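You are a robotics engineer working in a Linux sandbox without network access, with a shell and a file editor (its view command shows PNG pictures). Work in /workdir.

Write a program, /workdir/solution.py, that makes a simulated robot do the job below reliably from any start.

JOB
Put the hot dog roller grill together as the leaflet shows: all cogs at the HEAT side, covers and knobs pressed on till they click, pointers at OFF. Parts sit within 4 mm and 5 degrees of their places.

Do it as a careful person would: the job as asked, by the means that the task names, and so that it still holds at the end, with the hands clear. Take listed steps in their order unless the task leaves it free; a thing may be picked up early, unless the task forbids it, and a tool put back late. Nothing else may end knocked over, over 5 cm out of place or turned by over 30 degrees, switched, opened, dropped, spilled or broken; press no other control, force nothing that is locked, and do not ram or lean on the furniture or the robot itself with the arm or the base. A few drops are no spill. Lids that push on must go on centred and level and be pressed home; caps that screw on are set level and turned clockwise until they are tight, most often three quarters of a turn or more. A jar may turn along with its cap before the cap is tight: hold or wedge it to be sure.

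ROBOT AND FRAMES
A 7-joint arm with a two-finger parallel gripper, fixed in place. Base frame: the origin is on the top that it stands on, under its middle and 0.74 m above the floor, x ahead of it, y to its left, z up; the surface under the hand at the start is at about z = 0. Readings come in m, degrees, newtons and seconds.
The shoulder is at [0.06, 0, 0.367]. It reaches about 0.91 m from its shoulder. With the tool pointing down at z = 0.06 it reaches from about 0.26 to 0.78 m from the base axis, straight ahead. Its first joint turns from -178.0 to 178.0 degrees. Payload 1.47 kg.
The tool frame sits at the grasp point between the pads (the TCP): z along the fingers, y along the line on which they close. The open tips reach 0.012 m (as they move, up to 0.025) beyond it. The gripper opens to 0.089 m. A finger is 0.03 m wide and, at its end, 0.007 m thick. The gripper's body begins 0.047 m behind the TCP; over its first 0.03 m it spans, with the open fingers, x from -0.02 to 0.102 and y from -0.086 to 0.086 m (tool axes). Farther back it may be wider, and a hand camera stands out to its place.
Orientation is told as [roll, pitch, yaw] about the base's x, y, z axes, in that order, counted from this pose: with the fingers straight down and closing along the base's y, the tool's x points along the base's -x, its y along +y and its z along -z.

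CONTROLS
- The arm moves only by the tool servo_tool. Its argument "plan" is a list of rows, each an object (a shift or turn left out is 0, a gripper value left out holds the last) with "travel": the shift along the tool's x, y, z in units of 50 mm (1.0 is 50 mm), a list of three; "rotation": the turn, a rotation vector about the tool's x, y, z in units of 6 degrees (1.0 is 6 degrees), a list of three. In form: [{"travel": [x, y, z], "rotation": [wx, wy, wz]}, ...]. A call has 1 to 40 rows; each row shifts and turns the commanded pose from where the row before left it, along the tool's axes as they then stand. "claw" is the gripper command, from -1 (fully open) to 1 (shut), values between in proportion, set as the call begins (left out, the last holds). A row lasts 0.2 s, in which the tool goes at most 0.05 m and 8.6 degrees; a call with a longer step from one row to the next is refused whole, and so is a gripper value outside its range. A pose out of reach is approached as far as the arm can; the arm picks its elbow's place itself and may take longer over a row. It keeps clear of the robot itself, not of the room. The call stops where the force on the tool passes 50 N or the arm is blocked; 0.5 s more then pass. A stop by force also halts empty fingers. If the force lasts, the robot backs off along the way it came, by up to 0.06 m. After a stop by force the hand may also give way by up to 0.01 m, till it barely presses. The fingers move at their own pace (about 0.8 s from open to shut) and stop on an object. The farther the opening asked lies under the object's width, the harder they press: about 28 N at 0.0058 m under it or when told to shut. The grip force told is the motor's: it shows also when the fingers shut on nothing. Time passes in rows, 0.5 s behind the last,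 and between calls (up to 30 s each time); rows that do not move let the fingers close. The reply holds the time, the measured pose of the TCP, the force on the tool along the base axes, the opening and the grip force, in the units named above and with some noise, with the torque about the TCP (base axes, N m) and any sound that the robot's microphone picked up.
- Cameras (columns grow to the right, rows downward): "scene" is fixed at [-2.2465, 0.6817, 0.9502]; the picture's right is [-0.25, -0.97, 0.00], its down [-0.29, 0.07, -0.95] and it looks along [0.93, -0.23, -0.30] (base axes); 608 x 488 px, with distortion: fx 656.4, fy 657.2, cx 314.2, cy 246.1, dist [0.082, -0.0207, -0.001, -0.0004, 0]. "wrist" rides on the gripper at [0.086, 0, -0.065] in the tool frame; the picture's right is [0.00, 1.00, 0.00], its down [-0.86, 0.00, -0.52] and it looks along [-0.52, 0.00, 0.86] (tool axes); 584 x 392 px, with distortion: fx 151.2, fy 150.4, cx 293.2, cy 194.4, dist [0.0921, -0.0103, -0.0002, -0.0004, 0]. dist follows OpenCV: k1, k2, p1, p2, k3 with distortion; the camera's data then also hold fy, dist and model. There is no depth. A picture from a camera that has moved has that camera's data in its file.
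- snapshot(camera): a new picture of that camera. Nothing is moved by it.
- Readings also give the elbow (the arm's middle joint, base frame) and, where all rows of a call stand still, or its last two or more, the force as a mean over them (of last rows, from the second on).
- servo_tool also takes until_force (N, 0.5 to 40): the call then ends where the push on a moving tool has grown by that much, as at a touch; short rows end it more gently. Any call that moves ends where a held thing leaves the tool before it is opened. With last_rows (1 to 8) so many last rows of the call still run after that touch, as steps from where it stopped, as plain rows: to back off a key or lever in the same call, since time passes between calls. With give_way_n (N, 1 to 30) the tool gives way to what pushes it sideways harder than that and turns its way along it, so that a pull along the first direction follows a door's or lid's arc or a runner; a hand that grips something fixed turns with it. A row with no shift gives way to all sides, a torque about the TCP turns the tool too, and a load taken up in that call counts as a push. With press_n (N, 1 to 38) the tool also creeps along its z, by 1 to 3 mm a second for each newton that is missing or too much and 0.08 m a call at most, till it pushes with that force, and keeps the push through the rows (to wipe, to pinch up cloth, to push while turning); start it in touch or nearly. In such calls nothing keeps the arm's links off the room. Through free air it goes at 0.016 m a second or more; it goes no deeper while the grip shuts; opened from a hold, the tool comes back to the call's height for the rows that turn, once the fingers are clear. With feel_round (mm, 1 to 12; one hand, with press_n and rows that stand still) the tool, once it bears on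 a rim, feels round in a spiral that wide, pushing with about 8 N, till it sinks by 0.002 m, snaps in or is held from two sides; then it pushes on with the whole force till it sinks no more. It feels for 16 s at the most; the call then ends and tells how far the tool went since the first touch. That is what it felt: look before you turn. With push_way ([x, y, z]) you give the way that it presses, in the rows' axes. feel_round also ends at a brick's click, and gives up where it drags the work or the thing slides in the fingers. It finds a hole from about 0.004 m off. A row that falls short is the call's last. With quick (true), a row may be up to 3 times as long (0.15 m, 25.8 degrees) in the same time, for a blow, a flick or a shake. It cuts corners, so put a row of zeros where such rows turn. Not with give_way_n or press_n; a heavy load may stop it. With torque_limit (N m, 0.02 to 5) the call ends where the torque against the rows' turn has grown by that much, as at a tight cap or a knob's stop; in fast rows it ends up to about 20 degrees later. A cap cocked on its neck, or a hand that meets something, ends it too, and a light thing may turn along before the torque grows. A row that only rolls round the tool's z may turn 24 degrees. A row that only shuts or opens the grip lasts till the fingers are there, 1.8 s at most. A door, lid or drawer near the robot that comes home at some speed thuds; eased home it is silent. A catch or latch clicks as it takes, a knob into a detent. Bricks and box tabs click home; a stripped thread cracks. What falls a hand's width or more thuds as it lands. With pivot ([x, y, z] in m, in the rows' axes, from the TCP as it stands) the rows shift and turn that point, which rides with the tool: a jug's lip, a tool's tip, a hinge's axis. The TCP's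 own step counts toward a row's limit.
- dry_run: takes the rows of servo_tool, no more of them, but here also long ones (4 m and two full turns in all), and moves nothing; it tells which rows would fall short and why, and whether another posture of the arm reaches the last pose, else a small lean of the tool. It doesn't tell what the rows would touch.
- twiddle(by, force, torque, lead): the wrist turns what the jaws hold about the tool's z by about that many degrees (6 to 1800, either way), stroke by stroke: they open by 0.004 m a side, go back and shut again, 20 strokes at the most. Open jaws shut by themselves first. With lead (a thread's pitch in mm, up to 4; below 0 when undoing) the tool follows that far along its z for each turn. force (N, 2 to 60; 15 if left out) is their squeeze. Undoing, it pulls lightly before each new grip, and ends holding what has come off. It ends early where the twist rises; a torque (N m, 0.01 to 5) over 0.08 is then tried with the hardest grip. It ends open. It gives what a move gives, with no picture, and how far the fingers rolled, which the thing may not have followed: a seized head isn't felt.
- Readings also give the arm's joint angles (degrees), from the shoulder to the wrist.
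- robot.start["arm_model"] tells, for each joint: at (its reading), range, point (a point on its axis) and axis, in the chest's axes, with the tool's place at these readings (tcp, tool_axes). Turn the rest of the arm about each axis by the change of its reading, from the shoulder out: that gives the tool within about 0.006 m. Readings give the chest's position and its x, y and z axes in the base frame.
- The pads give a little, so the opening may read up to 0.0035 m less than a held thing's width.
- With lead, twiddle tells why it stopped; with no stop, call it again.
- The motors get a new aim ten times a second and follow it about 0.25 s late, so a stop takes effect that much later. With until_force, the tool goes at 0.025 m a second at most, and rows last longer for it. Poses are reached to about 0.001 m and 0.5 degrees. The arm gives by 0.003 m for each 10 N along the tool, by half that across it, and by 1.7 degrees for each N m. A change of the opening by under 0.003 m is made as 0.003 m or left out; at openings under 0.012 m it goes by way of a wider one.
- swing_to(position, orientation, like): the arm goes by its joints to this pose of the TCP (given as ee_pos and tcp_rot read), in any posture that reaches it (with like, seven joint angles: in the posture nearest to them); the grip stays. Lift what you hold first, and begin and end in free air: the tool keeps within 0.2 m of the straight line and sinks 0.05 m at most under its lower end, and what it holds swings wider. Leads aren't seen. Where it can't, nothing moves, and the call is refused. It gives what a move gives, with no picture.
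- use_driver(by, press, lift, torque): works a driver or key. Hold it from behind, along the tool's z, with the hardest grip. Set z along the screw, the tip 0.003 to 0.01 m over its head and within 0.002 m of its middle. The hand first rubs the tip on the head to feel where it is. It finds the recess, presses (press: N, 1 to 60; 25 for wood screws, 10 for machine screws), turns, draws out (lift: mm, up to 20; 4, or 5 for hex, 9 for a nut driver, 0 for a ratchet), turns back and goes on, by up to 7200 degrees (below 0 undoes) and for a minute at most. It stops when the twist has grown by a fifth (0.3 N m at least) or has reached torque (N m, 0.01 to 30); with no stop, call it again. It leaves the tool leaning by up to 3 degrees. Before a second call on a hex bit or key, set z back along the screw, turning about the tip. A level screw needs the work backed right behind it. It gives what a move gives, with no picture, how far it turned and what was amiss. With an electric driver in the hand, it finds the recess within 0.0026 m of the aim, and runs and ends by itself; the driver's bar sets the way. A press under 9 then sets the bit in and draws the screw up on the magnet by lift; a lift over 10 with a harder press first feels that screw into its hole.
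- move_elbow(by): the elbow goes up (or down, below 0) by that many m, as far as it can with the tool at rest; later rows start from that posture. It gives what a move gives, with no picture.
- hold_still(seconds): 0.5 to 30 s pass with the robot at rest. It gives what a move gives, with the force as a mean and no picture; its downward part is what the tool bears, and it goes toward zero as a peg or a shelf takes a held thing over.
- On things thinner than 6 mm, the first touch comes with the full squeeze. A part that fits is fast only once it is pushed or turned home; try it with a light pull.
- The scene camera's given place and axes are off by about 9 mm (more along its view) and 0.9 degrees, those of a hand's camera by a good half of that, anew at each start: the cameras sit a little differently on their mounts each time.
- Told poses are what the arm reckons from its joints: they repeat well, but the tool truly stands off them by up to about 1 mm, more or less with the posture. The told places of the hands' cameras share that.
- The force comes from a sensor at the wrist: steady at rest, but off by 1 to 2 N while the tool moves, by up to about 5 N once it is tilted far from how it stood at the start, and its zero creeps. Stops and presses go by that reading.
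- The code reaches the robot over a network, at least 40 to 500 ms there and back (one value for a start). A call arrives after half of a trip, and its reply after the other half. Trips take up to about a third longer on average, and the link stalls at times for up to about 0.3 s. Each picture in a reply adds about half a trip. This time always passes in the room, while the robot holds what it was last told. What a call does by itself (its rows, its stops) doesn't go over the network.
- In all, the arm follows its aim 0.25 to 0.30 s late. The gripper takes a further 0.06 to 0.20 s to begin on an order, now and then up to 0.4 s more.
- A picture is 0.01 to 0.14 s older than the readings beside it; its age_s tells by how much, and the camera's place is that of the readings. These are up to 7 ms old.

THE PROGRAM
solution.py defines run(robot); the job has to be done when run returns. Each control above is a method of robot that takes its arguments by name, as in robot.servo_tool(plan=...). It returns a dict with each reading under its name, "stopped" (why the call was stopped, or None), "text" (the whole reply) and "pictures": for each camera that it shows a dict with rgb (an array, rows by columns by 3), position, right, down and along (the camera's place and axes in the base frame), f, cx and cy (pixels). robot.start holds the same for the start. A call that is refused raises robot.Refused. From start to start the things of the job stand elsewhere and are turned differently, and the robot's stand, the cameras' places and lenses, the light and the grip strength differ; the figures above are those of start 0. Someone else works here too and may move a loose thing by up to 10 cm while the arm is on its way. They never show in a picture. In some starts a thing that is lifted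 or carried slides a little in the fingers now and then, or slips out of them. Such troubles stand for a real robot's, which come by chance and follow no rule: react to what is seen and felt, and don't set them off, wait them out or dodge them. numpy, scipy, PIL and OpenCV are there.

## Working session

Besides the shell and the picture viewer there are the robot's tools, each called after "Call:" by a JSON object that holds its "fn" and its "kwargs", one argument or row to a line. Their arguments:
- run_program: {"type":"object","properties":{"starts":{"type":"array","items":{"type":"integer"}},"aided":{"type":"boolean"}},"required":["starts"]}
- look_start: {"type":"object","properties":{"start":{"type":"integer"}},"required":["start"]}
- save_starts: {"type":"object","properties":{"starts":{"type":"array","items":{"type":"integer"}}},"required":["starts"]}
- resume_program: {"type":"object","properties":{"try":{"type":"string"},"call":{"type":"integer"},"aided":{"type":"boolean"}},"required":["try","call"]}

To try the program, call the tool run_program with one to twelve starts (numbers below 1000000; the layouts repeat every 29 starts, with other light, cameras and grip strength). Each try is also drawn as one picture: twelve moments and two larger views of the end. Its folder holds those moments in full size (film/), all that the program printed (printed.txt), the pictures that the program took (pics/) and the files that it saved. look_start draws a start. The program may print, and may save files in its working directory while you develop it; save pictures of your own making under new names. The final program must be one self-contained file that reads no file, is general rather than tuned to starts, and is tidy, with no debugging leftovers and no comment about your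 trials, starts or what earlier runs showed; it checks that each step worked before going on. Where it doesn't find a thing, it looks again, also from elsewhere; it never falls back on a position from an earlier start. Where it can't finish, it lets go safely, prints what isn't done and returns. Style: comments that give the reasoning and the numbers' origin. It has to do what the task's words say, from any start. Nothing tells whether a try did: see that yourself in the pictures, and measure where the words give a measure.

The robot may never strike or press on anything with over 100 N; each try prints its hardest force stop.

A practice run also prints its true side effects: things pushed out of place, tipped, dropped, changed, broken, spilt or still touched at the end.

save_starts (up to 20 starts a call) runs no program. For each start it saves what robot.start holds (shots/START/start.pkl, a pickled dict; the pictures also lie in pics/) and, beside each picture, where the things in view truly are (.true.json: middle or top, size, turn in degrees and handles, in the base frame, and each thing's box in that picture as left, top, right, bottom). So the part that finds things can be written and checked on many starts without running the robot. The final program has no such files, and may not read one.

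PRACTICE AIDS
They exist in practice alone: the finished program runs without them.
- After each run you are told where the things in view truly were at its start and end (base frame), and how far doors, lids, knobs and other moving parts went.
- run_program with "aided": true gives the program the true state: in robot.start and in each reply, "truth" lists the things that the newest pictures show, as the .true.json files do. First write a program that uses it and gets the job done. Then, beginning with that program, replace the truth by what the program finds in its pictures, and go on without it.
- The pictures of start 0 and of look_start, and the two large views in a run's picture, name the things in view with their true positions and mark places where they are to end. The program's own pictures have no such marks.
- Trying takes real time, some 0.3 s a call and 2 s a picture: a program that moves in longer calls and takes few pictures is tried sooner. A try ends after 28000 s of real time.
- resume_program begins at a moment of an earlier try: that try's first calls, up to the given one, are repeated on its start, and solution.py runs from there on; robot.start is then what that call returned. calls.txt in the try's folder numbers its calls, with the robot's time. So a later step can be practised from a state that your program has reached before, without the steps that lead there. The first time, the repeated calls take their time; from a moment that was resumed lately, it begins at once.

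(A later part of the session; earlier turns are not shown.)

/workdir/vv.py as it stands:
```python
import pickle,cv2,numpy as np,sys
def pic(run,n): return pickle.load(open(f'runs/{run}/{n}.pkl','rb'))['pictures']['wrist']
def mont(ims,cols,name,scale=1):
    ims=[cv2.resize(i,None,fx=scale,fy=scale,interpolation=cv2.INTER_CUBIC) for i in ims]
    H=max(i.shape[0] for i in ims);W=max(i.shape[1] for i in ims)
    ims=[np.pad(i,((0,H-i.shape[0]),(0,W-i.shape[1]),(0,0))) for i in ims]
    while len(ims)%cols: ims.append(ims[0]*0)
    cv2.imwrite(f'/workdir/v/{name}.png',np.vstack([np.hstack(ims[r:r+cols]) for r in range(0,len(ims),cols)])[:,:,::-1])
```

View /workdir/v/a.png

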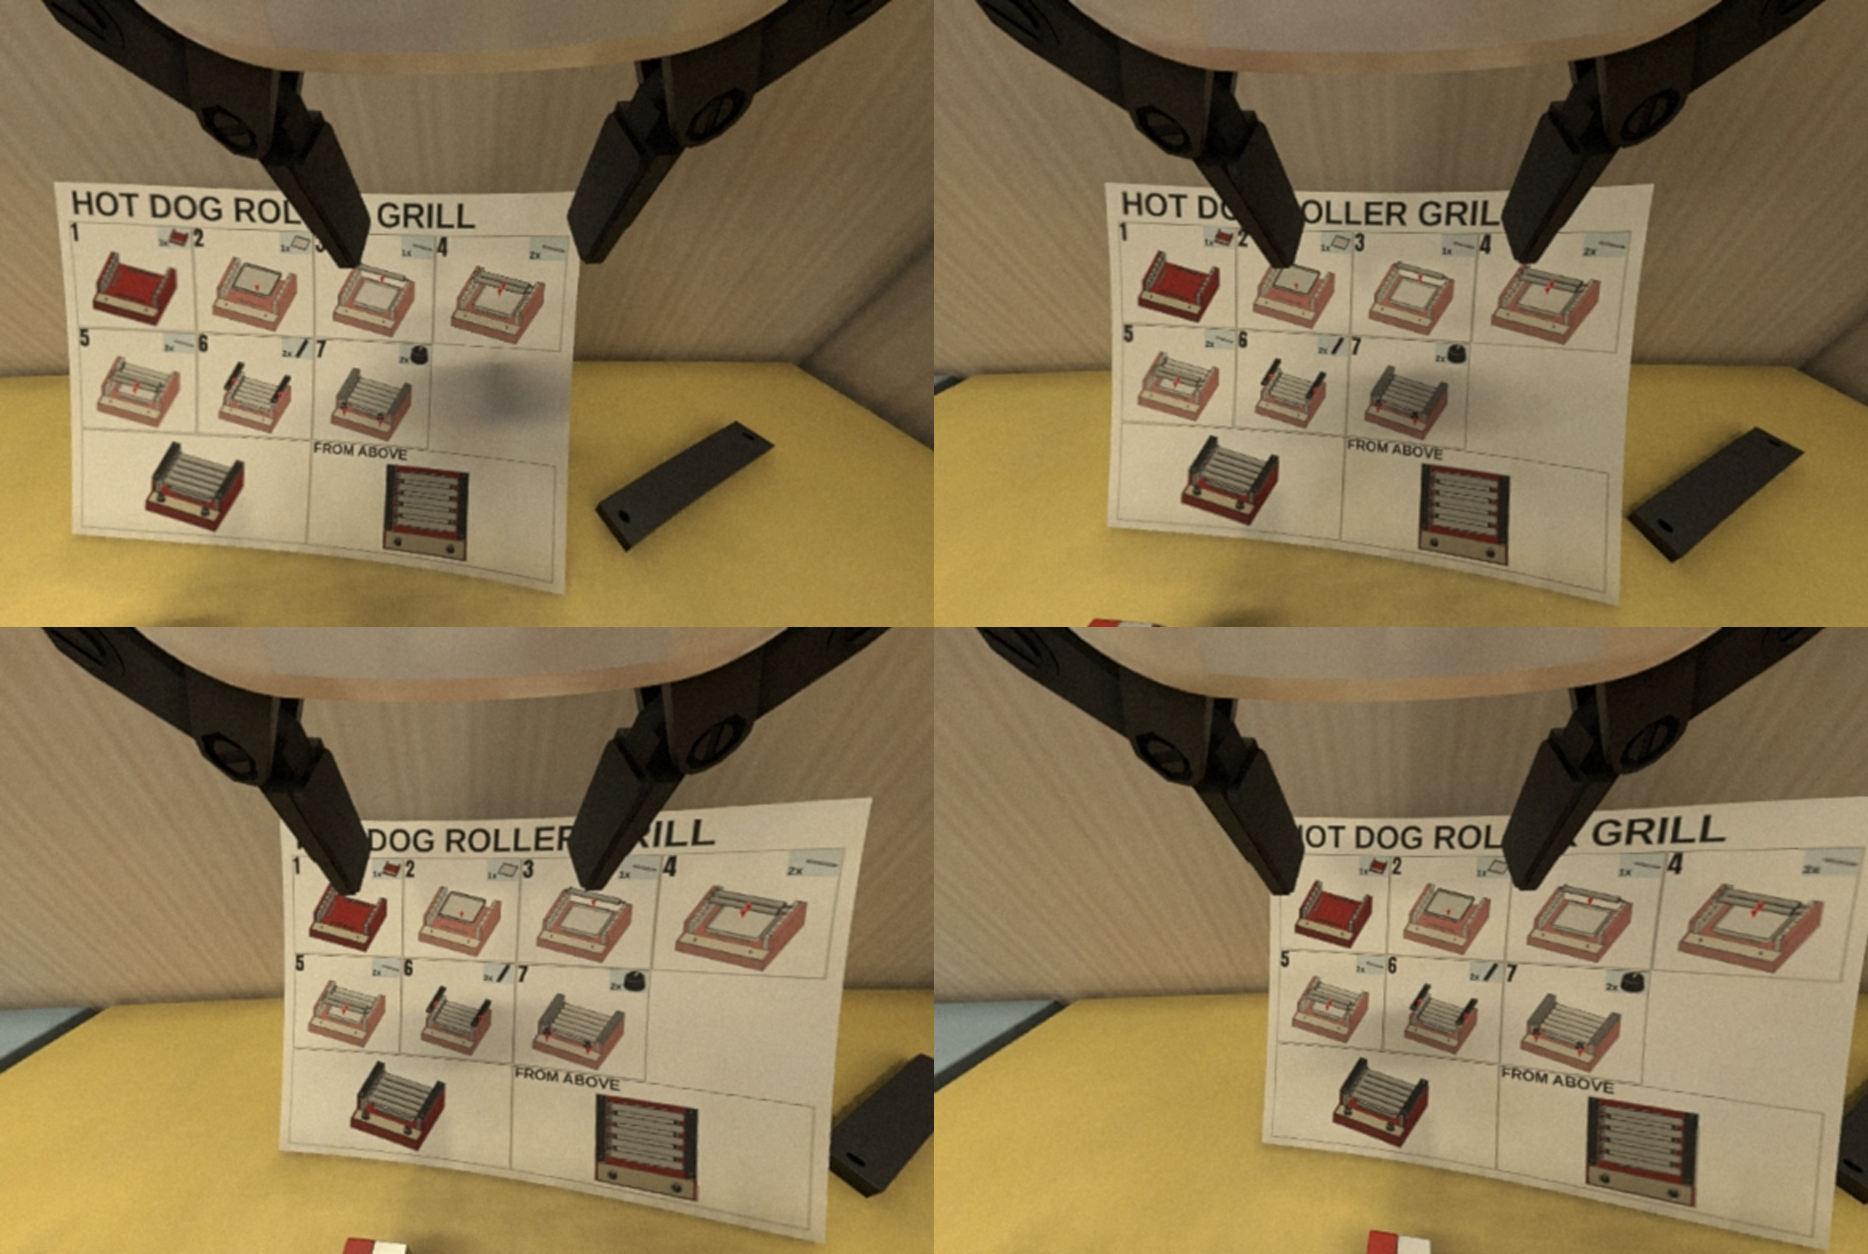

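View /workdir/v/c.png

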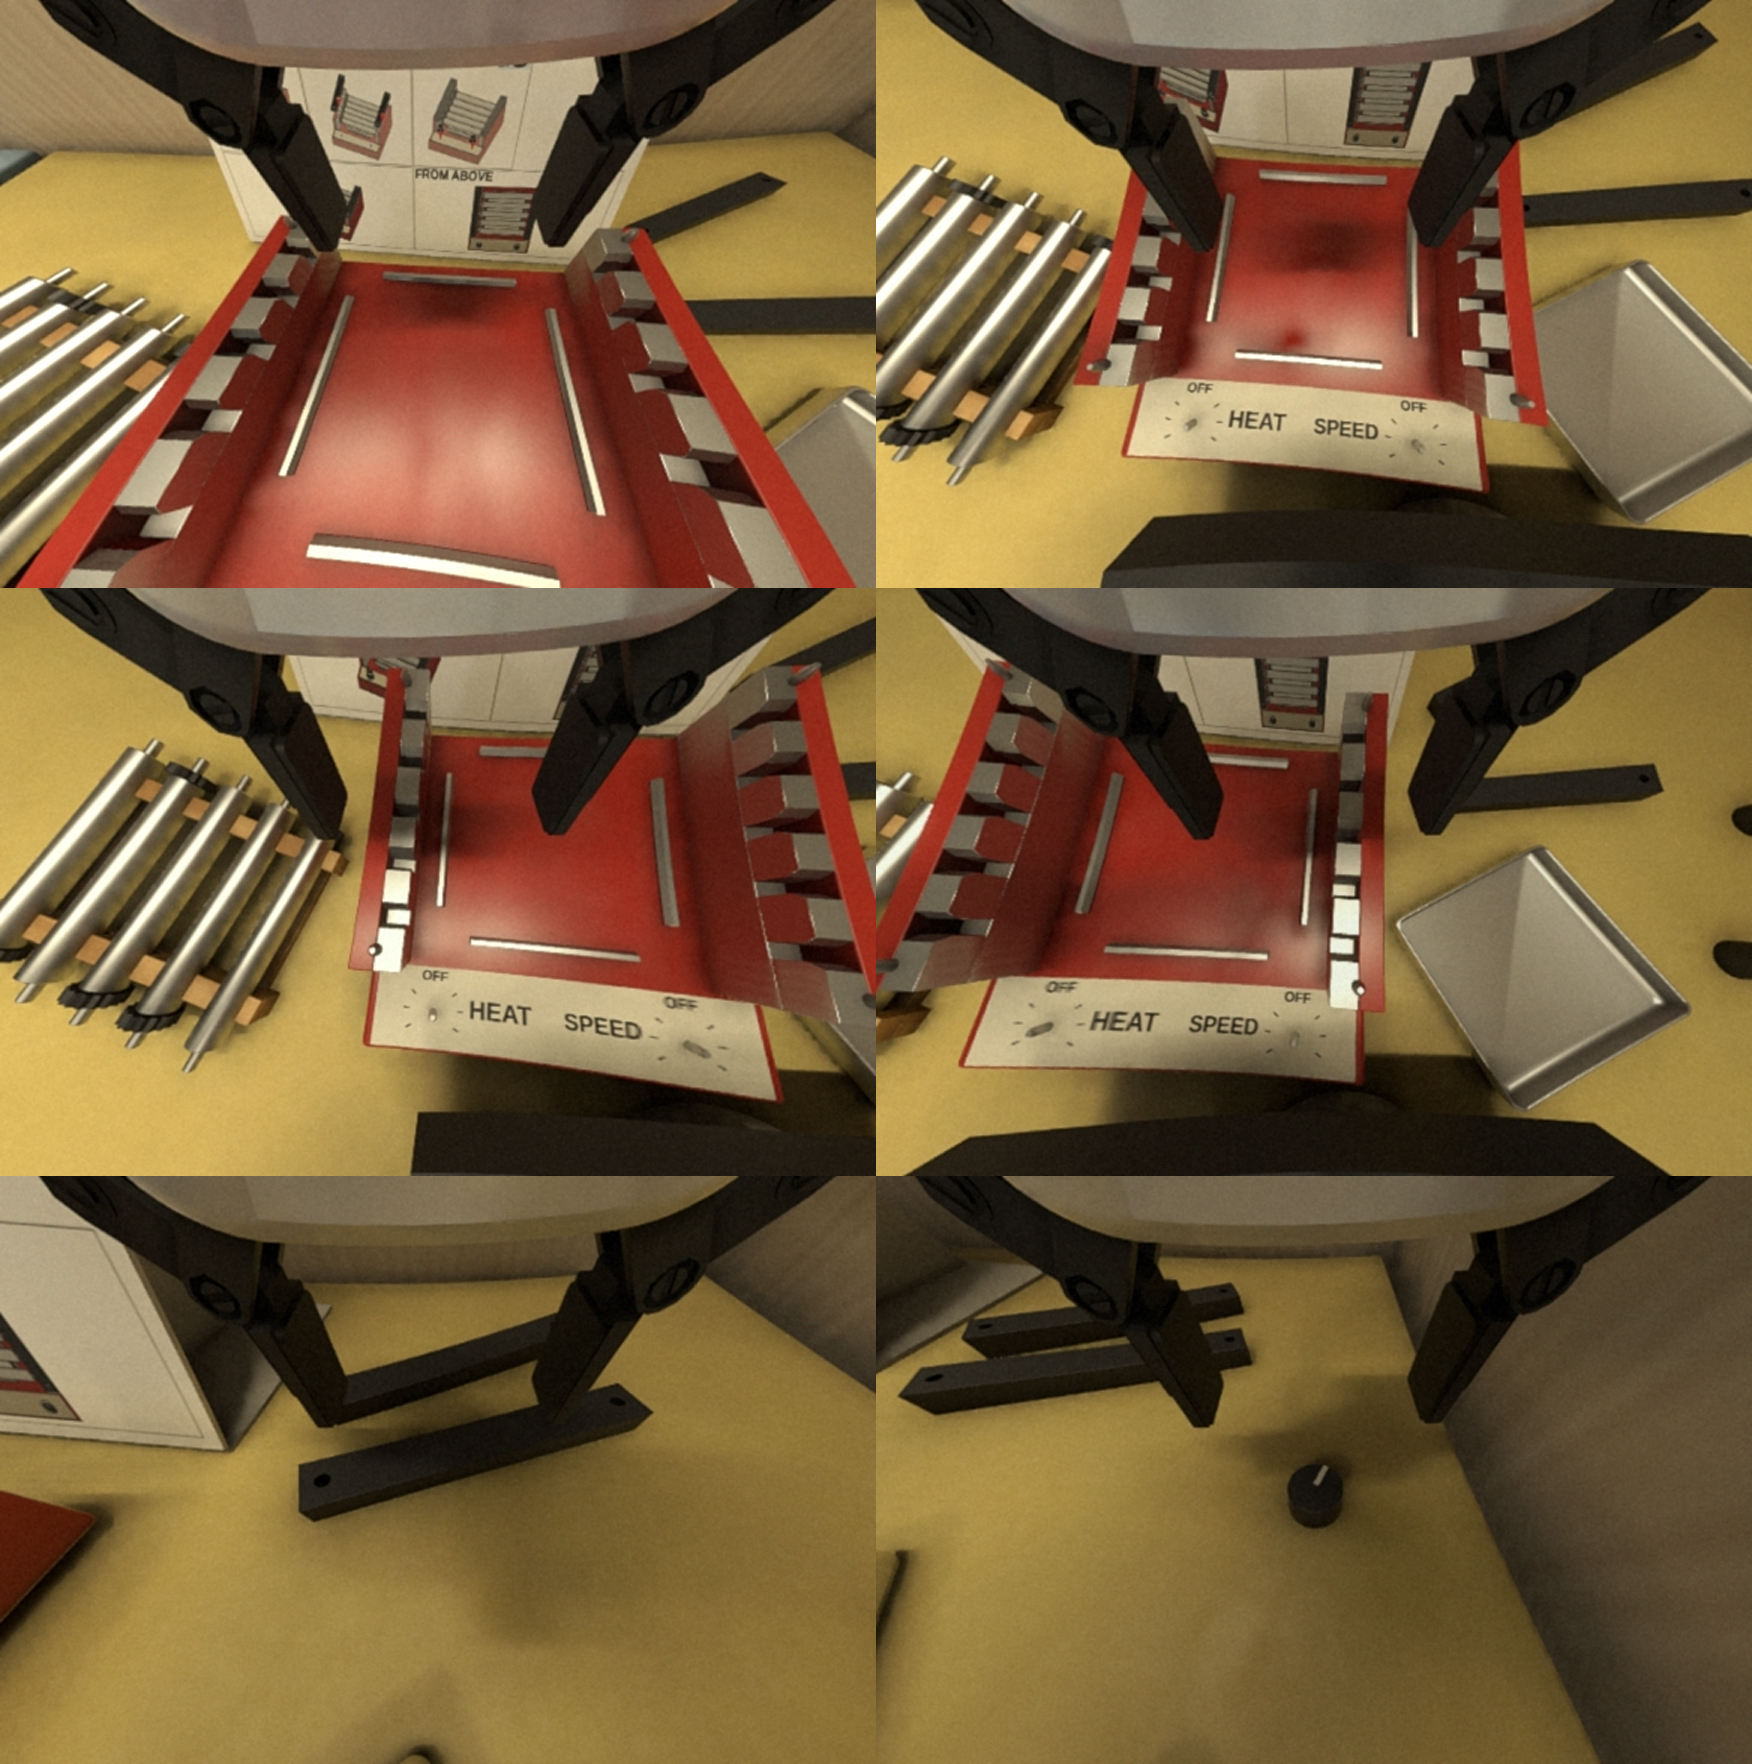

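```bash
cd /workdir; python3 -c "
from vv import *
a=pic('004_start4','l2')['rgb'][::-1,::-1]
b=pic('004_start4','m1')['rgb'][::-1,::-1]
c=pic('004_start4','m2')['rgb'][::-1,::-1]
mont([a[130:260,170:540],b[40:170,100:470],c[170:330,100:470]],1,'a',4.5)
"
```

```text
(no output)
```

View /workdir/v/a.png

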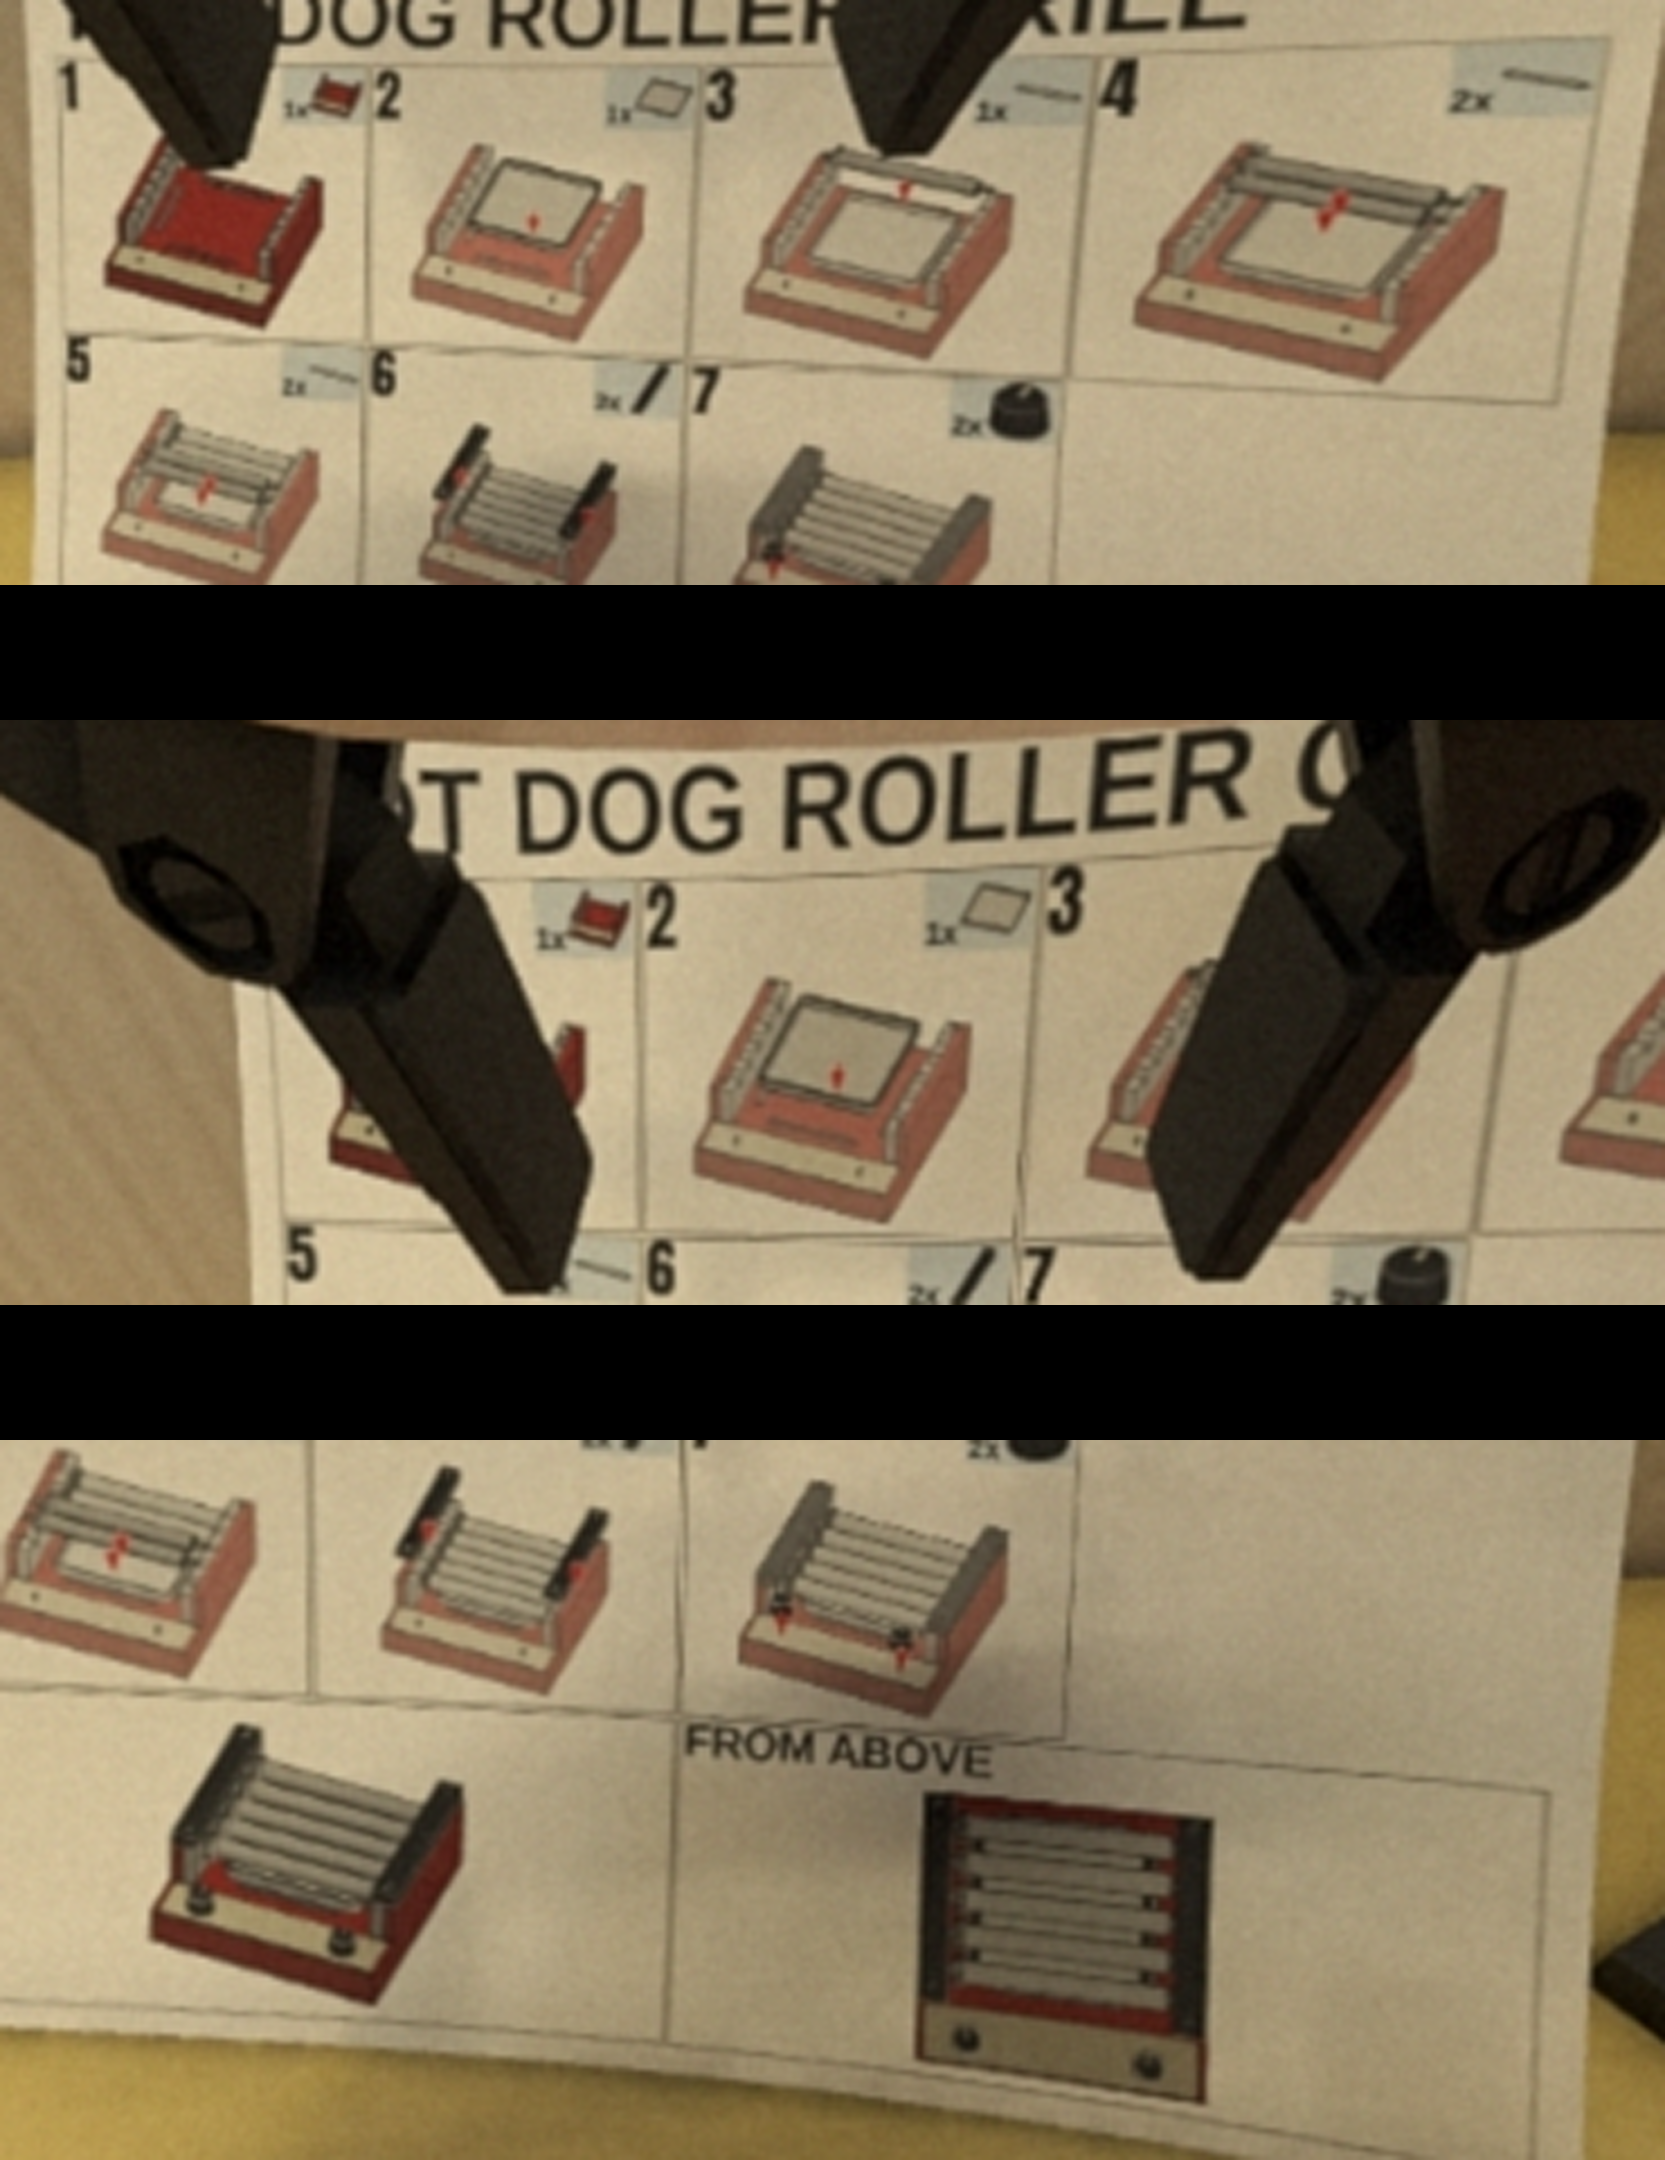

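```bash
cd /workdir; python3 -c "
from vv import *
mont([cv2.imread(f'shots/{i}/pics/000_{c}.png')[:,:,::-1] for c in ['scene','wrist'] for i in [22,24,28] ]+[cv2.imread(f'shots/{i}/pics/000_wrist.png')[:,:,::-1] for i in [11,2,31]],3,'a',1)
"
```

```text
(no output)
```

View /workdir/v/a.png

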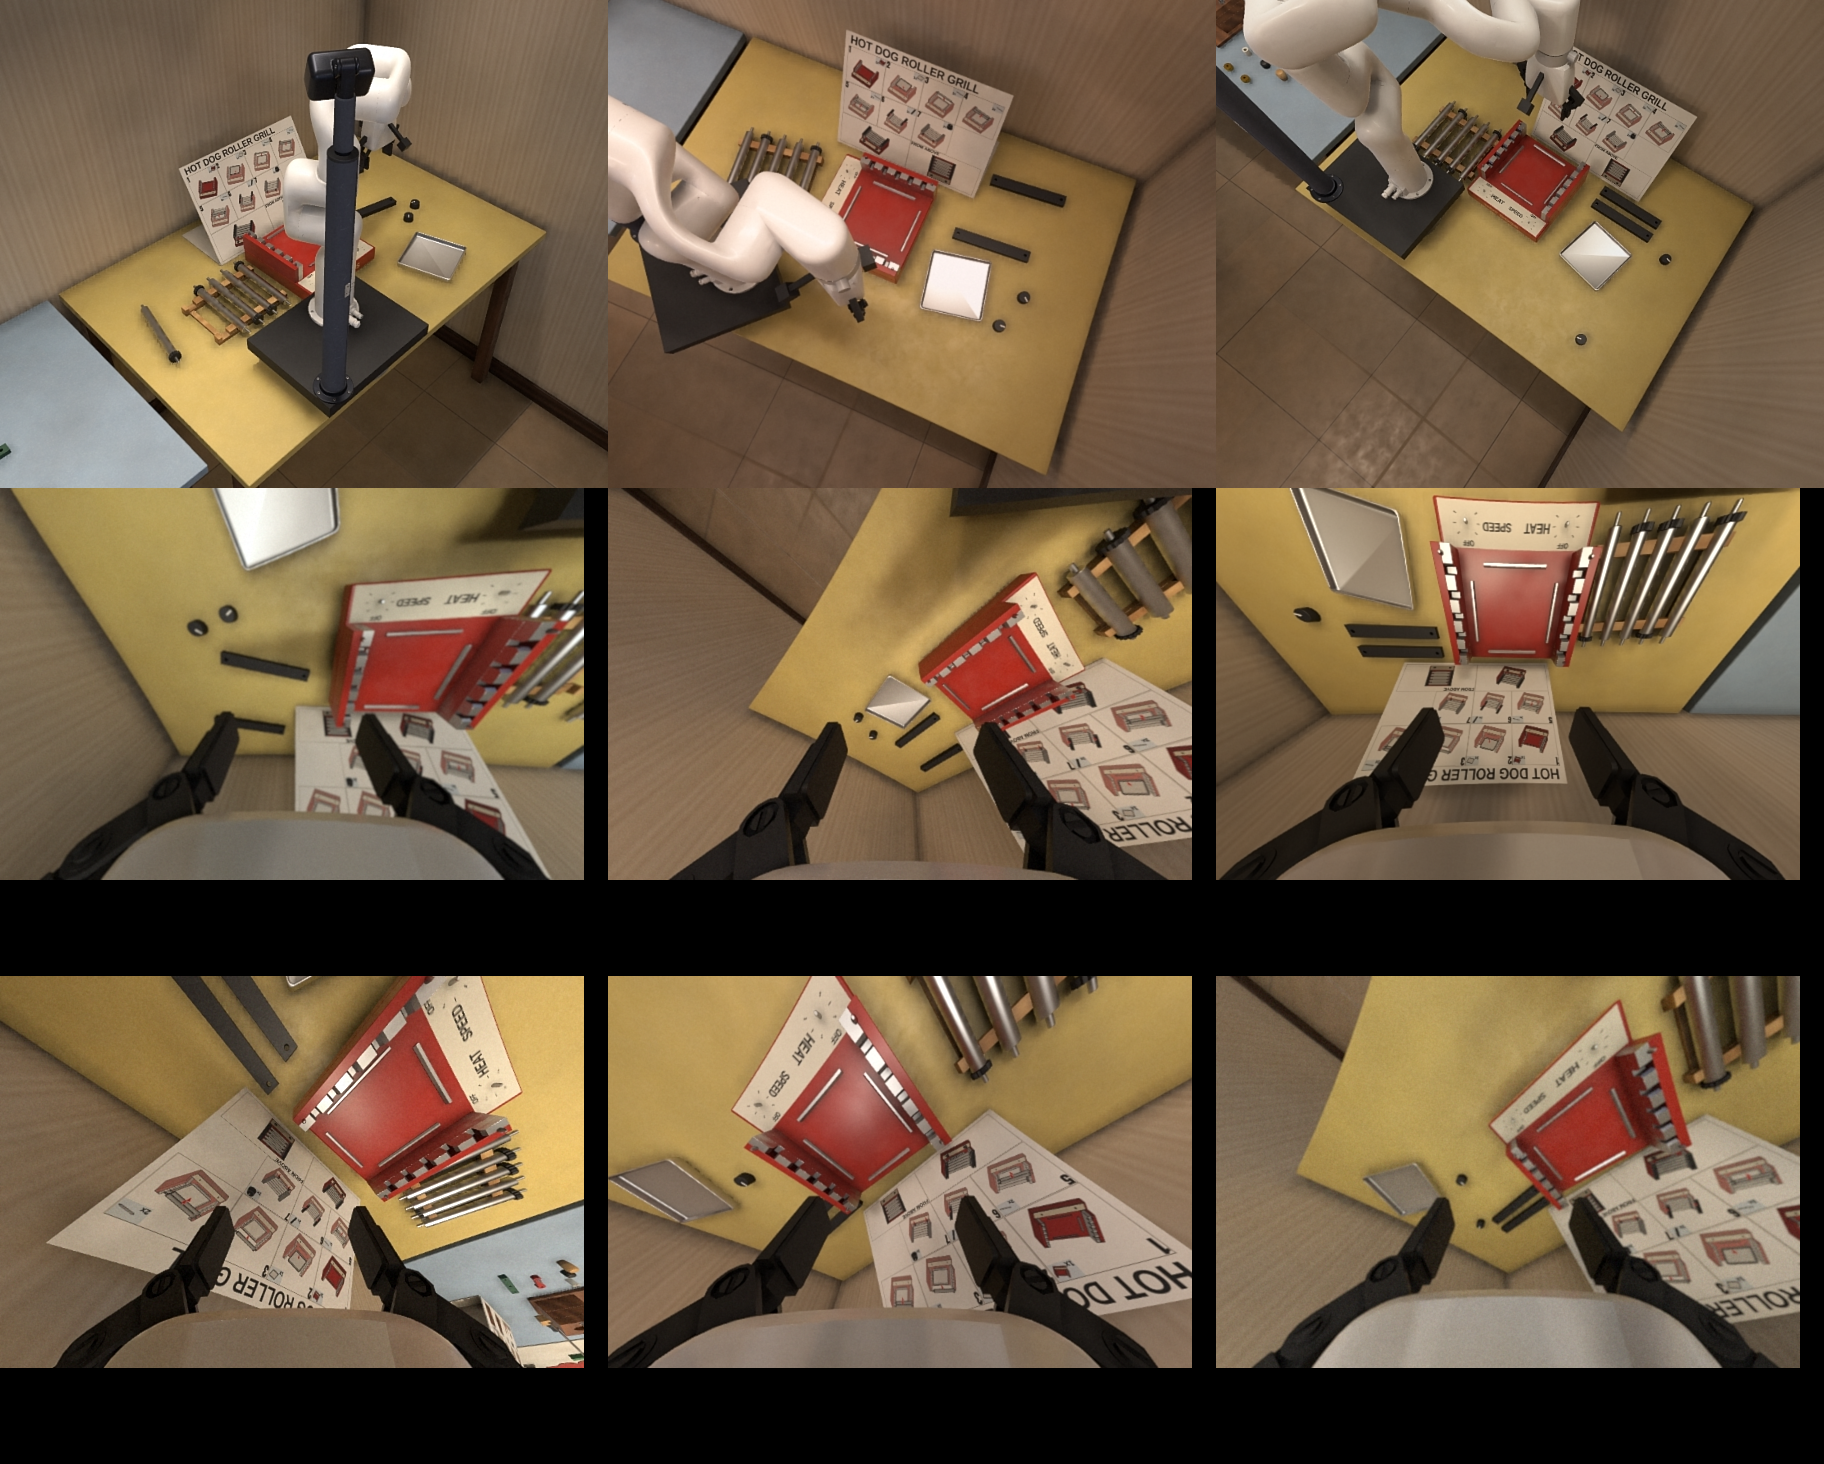

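```bash
cd /workdir; cat > base1.py <<'E'
import numpy as np, time, pickle
from scipy.spatial.transform import Rotation as Rot
R0=np.diag([-1.,1.,-1.])
def rpy2R(r): return Rot.from_euler('xyz',r,degrees=True).as_matrix()@R0
def R2rpy(R): return Rot.from_matrix(R@R0).as_euler('xyz',degrees=True)
def Rz(a): return Rot.from_euler('z',a,degrees=True).as_matrix()
def wrap(a): return (a+180)%360-180
def tool(yaw,lean=(0,0)):
    # lean: degrees by which the fingers point toward +x, +y
    return Rot.from_rotvec([lean[1],-lean[0],0],degrees=True).as_matrix()@Rz(yaw)@R0
def split(R):
    z=R[:,2]; a=np.degrees(np.arccos(np.clip(-z[2],-1,1))); h=np.hypot(z[0],z[1])
    lean=z[:2]/max(h,1e-9)*a
    M=tool(0,lean).T@R
    return -np.degrees(np.arctan2(M[1,0],M[0,0])),lean
SH=np.array([0.06,0.0])
class A:
    def __init__(s,robot):
        s.r=robot; s.last=robot.start; s.n=0
    @property
    def p(s): return np.array(s.last['ee_pos'])
    @property
    def R(s): return rpy2R(s.last['tcp_rot'])
    def path(s,p,R,step=0.04,ang=8,arc=False):
        p0=s.p; y0,l0=split(s.R); y1,l1=split(R)
        a0=np.degrees(np.arctan2(*(p0[:2]-SH)[::-1])); a1=np.degrees(np.arctan2(*(p[:2]-SH)[::-1]))
        r0=np.linalg.norm(p0[:2]-SH); r1=np.linalg.norm(p[:2]-SH)
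        q7=s.last['joint angles'][6]
        w0=q7+wrap(a0-y0+180-q7); w1=wrap(a1-y1+180)
        dy=(a1-a0)-(w1-w0)
        L=np.linalg.norm(p-p0)*(1.3 if arc else 1)
        n=int(max(1,np.ceil(L/step),np.ceil((abs(dy)+np.linalg.norm(l1-l0))/ang)))
        out=[]
        for t in np.arange(1,n+1)/n:
            q=p0+(p-p0)*t
            if arc:
                a=np.radians(a0+(a1-a0)*t); q[:2]=SH+(r0+(r1-r0)*t)*np.array([np.cos(a),np.sin(a)])
            out.append((q,tool(y0+dy*t,l0+(l1-l0)*t)))
        return out
    def rows(s,path):
        p,R=s.p,s.R; out=[]
        for q,Q in path:
            out.append({'travel':list(map(float,R.T@(q-p)/0.05)),'rotation':list(map(float,Rot.from_matrix(R.T@Q).as_rotvec(degrees=True)/6))})
            p,R=q,Q
        return out
    def go(s,p,R,step=0.04,arc=False,rest=2,**k):
        p=np.array(p,float)
        rows=s.rows(s.path(p,R,step,arc=arc))+[{'travel':[0,0,0]}]*rest
        while rows:
            s.last=s.r.servo_tool(plan=rows[:40],**k); rows=rows[40:]
        print('go',p.round(4),R2rpy(R).round(1),'->',s.last['ee_pos'],s.last['tcp_rot'],s.last['stopped'],s.last['joint angles'],s.last['force'],s.last['finger_gap'])
        return s.last
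    def snap(s,name,cam='wrist'):
        r=s.r.snapshot(camera=cam)
        r['last']=s.last
        pickle.dump(r,open(name+'.pkl','wb'))
        return r
E
cat base1.py > solution.py; cat >> solution.py <<'E'
def run(robot):
    a=A(robot)
    g=[t for t in robot.start['truth'] if t['name']=='roller grill'][0]
    gy=g['yaw']; G=np.array(g['centre'])*[1,1,0]; RG=Rz(gy)
    a.go([0.42,0.0,0.36],tool(90))
    a.go([0.42,0.0,0.36],tool(180))
    r=robot.move_elbow(by=0.2); a.last=r; print(r['text'])
    k=0
    def view(cx,cy,z,yaw,lean=0):
        nonlocal k
        # camera above grill point (cx,cy), tool height z, yaw relative to the grill's rear direction
        Y=gy+90+yaw
        d=Rz(Y)@[1,0,0]
        R=tool(Y,-lean*d[:2])
        c=G+RG@[cx,cy,0]
        p=c-R@[0.086,0,-0.065]; p[2]=z
        if z<0.2 and (np.linalg.norm(p[:2]-a.p[:2])>0.01): pass
        a.go(p,R); a.snap(f'g{k:02d}'); k+=1
    for yaw in [180,90,-90]:
        view(0,0,0.30,yaw)
        view(0,0,0.22,yaw,20)
    for yaw in [-90,180,90]:
        view(0,0,0.15,yaw)
    for cx,cy in [(-0.11,-0.1),(-0.11,0.0),(-0.11,0.11),(-0.05,0.08),(-0.05,-0.08)]:
        view(cx,cy,0.135,180)
    for cx,cy in [(0.05,-0.08),(0.11,-0.1),(0.11,0.0),(0.11,0.11),(0.05,0.08)]:
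        view(cx,cy,0.135,180)
    for cy in [0.08,0.0,-0.08]:
        view(0.03,cy,0.135,90)
    for cy in [-0.08,0.0,0.08]:
        view(-0.03,cy,0.135,-90)
    view(0,-0.03,0.14,-90)
    view(0,-0.06,0.14,0); view(0,-0.16,0.14,0); view(-0.08,-0.16,0.14,0);view(0.08,-0.16,0.14,0)
    a.go(a.p+[0,0,0.08],a.R)
    # rollers
    a.go([0.25,0.26,0.22],tool(43+180),arc=True); a.snap('r0')
    a.go([0.25,0.26,0.10],tool(43+180)); a.snap('r1')
    a.go([0.22,0.22,0.075],tool(43+180)); a.snap('r2')
    a.go([0.24,0.24,0.14],tool(43+90)); a.snap('r3')
    a.go([0.24,0.24,0.14],tool(43-90)); a.snap('r4')
    a.go([0.24,0.24,0.25],tool(43+180))
    a.go([0.55,-0.3,0.25],tool(150),arc=True); a.snap('c0')
    a.go([0.55,-0.27,0.06],tool(150)); a.snap('k0')
    a.go([0.57,-0.29,0.035],tool(150)); a.snap('k1')
    a.go([0.60,-0.42,0.1],tool(150)); a.snap('p0')
    a.go([0.58,-0.40,0.05],tool(110)); a.snap('p1')
    a.go([0.66,-0.16,0.08],tool(137)); a.snap('c1')
    a.go([0.66,-0.13,0.05],tool(137)); a.snap('c2')
    for c in [-1,-0.5,0,0.3,0.5,0.7,1]:
        a.go([0.5,-0.35,0.1],tool(150),claw=c,rest=6); a.snap(f'f{c}')
E
```

```text
(no output)
```

Call:
{"fn": "run_program", "kwargs": {
  "starts": [2]
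}}

```text
start 2: the program crashed; ended at 0 s after 0 calls; force stops 0; side effects: none; picture: runs/005_start2/film.png
truly, at the start (base frame, m): roller grill middle [0.45, -0.018, 0.055], turned -50.0 degrees; drip pan middle [0.644, -0.462, 0.009], turned -163.0 degrees; roller middle [0.171, 0.296, 0.024], turned 43.0 degrees; roller middle [0.203, 0.26, 0.024], turned -137.0 degrees; roller middle [0.234, 0.227, 0.024], turned 43.0 degrees; roller middle [0.266, 0.192, 0.024], turned 43.0 degrees; roller middle [0.298, 0.157, 0.024], turned -137.0 degrees; bearing cover middle [0.709, -0.143, 0.008], turned 47.0 degrees; control knob middle [0.605, -0.302, 0.01], turned -51.0 degrees; bearing cover middle [0.758, -0.109, 0.008], turned 46.0 degrees; control knob middle [0.796, -0.264, 0.01], turned -114.0 degrees; grill leaflet middle [0.65, 0.185, 0.133], turned -45.0 degrees; drying cradle middle [0.235, 0.226, 0.012], turned -47.0 degrees
truly, at the end (base frame, m): roller grill middle [0.45, -0.018, 0.055], turned -50.0 degrees; drip pan middle [0.644, -0.462, 0.009], turned -163.0 degrees; roller middle [0.171, 0.296, 0.024], turned 43.0 degrees; roller middle [0.203, 0.26, 0.024], turned -137.0 degrees; roller middle [0.234, 0.227, 0.024], turned 43.0 degrees; roller middle [0.266, 0.192, 0.024], turned 43.0 degrees; roller middle [0.298, 0.157, 0.024], turned -137.0 degrees; bearing cover middle [0.709, -0.143, 0.008], turned 47.0 degrees; control knob middle [0.605, -0.302, 0.01], turned -51.0 degrees; bearing cover middle [0.758, -0.109, 0.008], turned 46.0 degrees; control knob middle [0.796, -0.264, 0.01], turned -114.0 degrees; grill leaflet middle [0.65, 0.185, 0.133], turned -45.0 degrees; drying cradle middle [0.235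, 0.226, 0.012], turned -47.0 degrees
Traceback (most recent call last):
  File "solution.py", line 60, in run
    g=[t for t in robot.start['truth'] if t['name']=='roller grill'][0]
                  ~~~~~~~~~~~^^^^^^^^^
KeyError: 'truth'
```

Call:
{"fn": "run_program", "kwargs": {
  "starts": [2],
  "aided": true
}}

```text
start 2: the program ran to its end; ended at 160 s after 103 calls; force stops 5, the hardest at 50 N; side effects: none; picture: runs/006_start2/film.png
truly, at the start (base frame, m): roller grill middle [0.45, -0.018, 0.055], turned -50.0 degrees; drip pan middle [0.644, -0.462, 0.009], turned -163.0 degrees; roller middle [0.171, 0.296, 0.024], turned 43.0 degrees; roller middle [0.203, 0.26, 0.024], turned -137.0 degrees; roller middle [0.234, 0.227, 0.024], turned 43.0 degrees; roller middle [0.266, 0.192, 0.024], turned 43.0 degrees; roller middle [0.298, 0.157, 0.024], turned -137.0 degrees; bearing cover middle [0.709, -0.143, 0.008], turned 47.0 degrees; control knob middle [0.605, -0.302, 0.01], turned -51.0 degrees; bearing cover middle [0.758, -0.109, 0.008], turned 46.0 degrees; control knob middle [0.796, -0.264, 0.01], turned -114.0 degrees; grill leaflet middle [0.65, 0.185, 0.133], turned -45.0 degrees; drying cradle middle [0.235, 0.226, 0.012], turned -47.0 degrees
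truly, at the end (base frame, m): roller grill middle [0.572, -0.287, 0.055], turned -33.0 degrees; drip pan middle [0.685, -0.522, 0.009], turned -148.0 degrees; roller middle [0.171, 0.296, 0.024], turned 43.0 degrees; roller middle [0.203, 0.26, 0.024], turned -137.0 degrees; roller middle [0.234, 0.227, 0.024], turned 43.0 degrees; roller middle [0.266, 0.192, 0.024], turned 43.0 degrees; roller middle [0.298, 0.157, 0.024], turned -137.0 degrees; bearing cover middle [0.859, -0.294, 0.008], turned 64.0 degrees; bearing cover middle [0.758, -0.109, 0.008], turned 46.0 degrees; control knob middle [0.793, -0.295, 0.01], turned -169.0 degrees
72, 0.087] [0.6, -0.8, 172.8] stopped in row 3: the force on the tool passed its limit at 50 N (the readings are from after the stop); the commanded pose is now the measured one [121.7, -29.9, -144.2, 129.8, -36.4, 31.0, 13.3] [0.0, 0.4, -0.3] 0.0845
go [ 0.6  -0.42  0.1 ] [  0.   0. 150.] -> [0.5839, -0.3672, 0.0877] [-1.5, -1.9, 156.3] stopped in row 9: the force on the tool passed its limit at 50 N (the readings are from after the stop); the commanded pose is now the measured one [124.0, -57.2, -150.2, 77.5, -29.3, 55.3, 3.7] [-0.2, 0.4, -0.2] 0.0888
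go [ 0.58 -0.4   0.05] [  0.   0. 110.] -> [0.5879, -0.3887, 0.0651] [-1.6, 1.5, 114.1] stopped in row 9: the force on the tool passed its limit at 50 N (the readings are from after the stop); the commanded pose is now the measured one [123.9, -59.4, -152.5, 77.6, -31.0, 48.2, 45.6] [-2.3, 1.6, 5.2] 0.0829
go [ 0.66 -0.16  0.08] [  0.   0. 137.] -> [0.6607, -0.1598, 0.0778] [-0.3, -0.2, 136.5] None [139.7, -55.0, -147.1, 86.3, -35.4, 49.4, 48.4] [-0.2, 0.2, -0.1] 0.0867
go [ 0.66 -0.13  0.05] [  0.   0. 137.] -> [0.661, -0.1425, 0.0607] [1.6, 0.8, 137.0] None [142.7, -56.1, -148.6, 86.7, -38.1, 48.3, 52.0] [-6.3, -11.3, 17.4] 0.0893
go [ 0.5  -0.35  0.1 ] [  0.   0. 150.] -> [0.5914, -0.2136, 0.066] [-1.6, -0.3, 144.4] stopped in row 5: the force on the tool passed its limit at 50 N (the readings are from after the stop); the commanded pose is now the measured one [126.5, -49.9, -145.0, 100.6, -38.1, 42.0, 36.7] [-0.4, 1.5, 0.7] 0.0888
go [ 0.5  -0.35  0.1 ] [  0.   0. 150.] -> [0.4994, -0.3508, 0.1004] [0.1, -0.1, 149.8] None [108.2, -44.3, -142.7, 104.0, -37.2, 44.7, 15.4] [-0.1, 0.2, 0.0] 0.0669
go [ 0.5  -0.35  0.1 ] [  0.   0. 150.] -> [0.5004, -0.3502, 0.1001] [0.1, -0.1, 149.8] None [108.4, -44.3, -142.7, 103.9, -37.2, 44.7, 15.4] [-0.1, 0.2, -0.1] 0.044
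go [ 0.5  -0.35  0.1 ] [  0.   0. 150.] -> [0.4996, -0.3499, 0.1001] [-0.1, 0.2, 150.1] None [108.0, -44.3, -142.5, 104.3, -37.2, 44.3, 15.1] [-0.2, 0.2, -0.2] 0.0307
go [ 0.5  -0.35  0.1 ] [  0.   0. 150.] -> [0.4996, -0.3498, 0.1] [-0.1, 0.2, 150.1] None [108.0, -44.3, -142.5, 104.3, -37.2, 44.3, 15.1] [-0.1, 0.1, -0.1] 0.0221
go [ 0.5  -0.35  0.1 ] [  0.   0. 150.] -> [0.5006, -0.3502, 0.1001] [0.3, -0.2, 150.1] None [108.5, -44.4, -142.7, 103.7, -37.4, 44.9, 15.4] [-0.3, 0.0, -0.4] 0.0128
go [ 0.5  -0.35  0.1 ] [  0.   0. 150.] -> [0.4998, -0.3506, 0.1] [-0.1, 0.2, 150.1] None [107.9, -44.4, -142.5, 104.2, -37.3, 44.4, 15.0] [-0.2, 0.2, 0.0] 0.0
```

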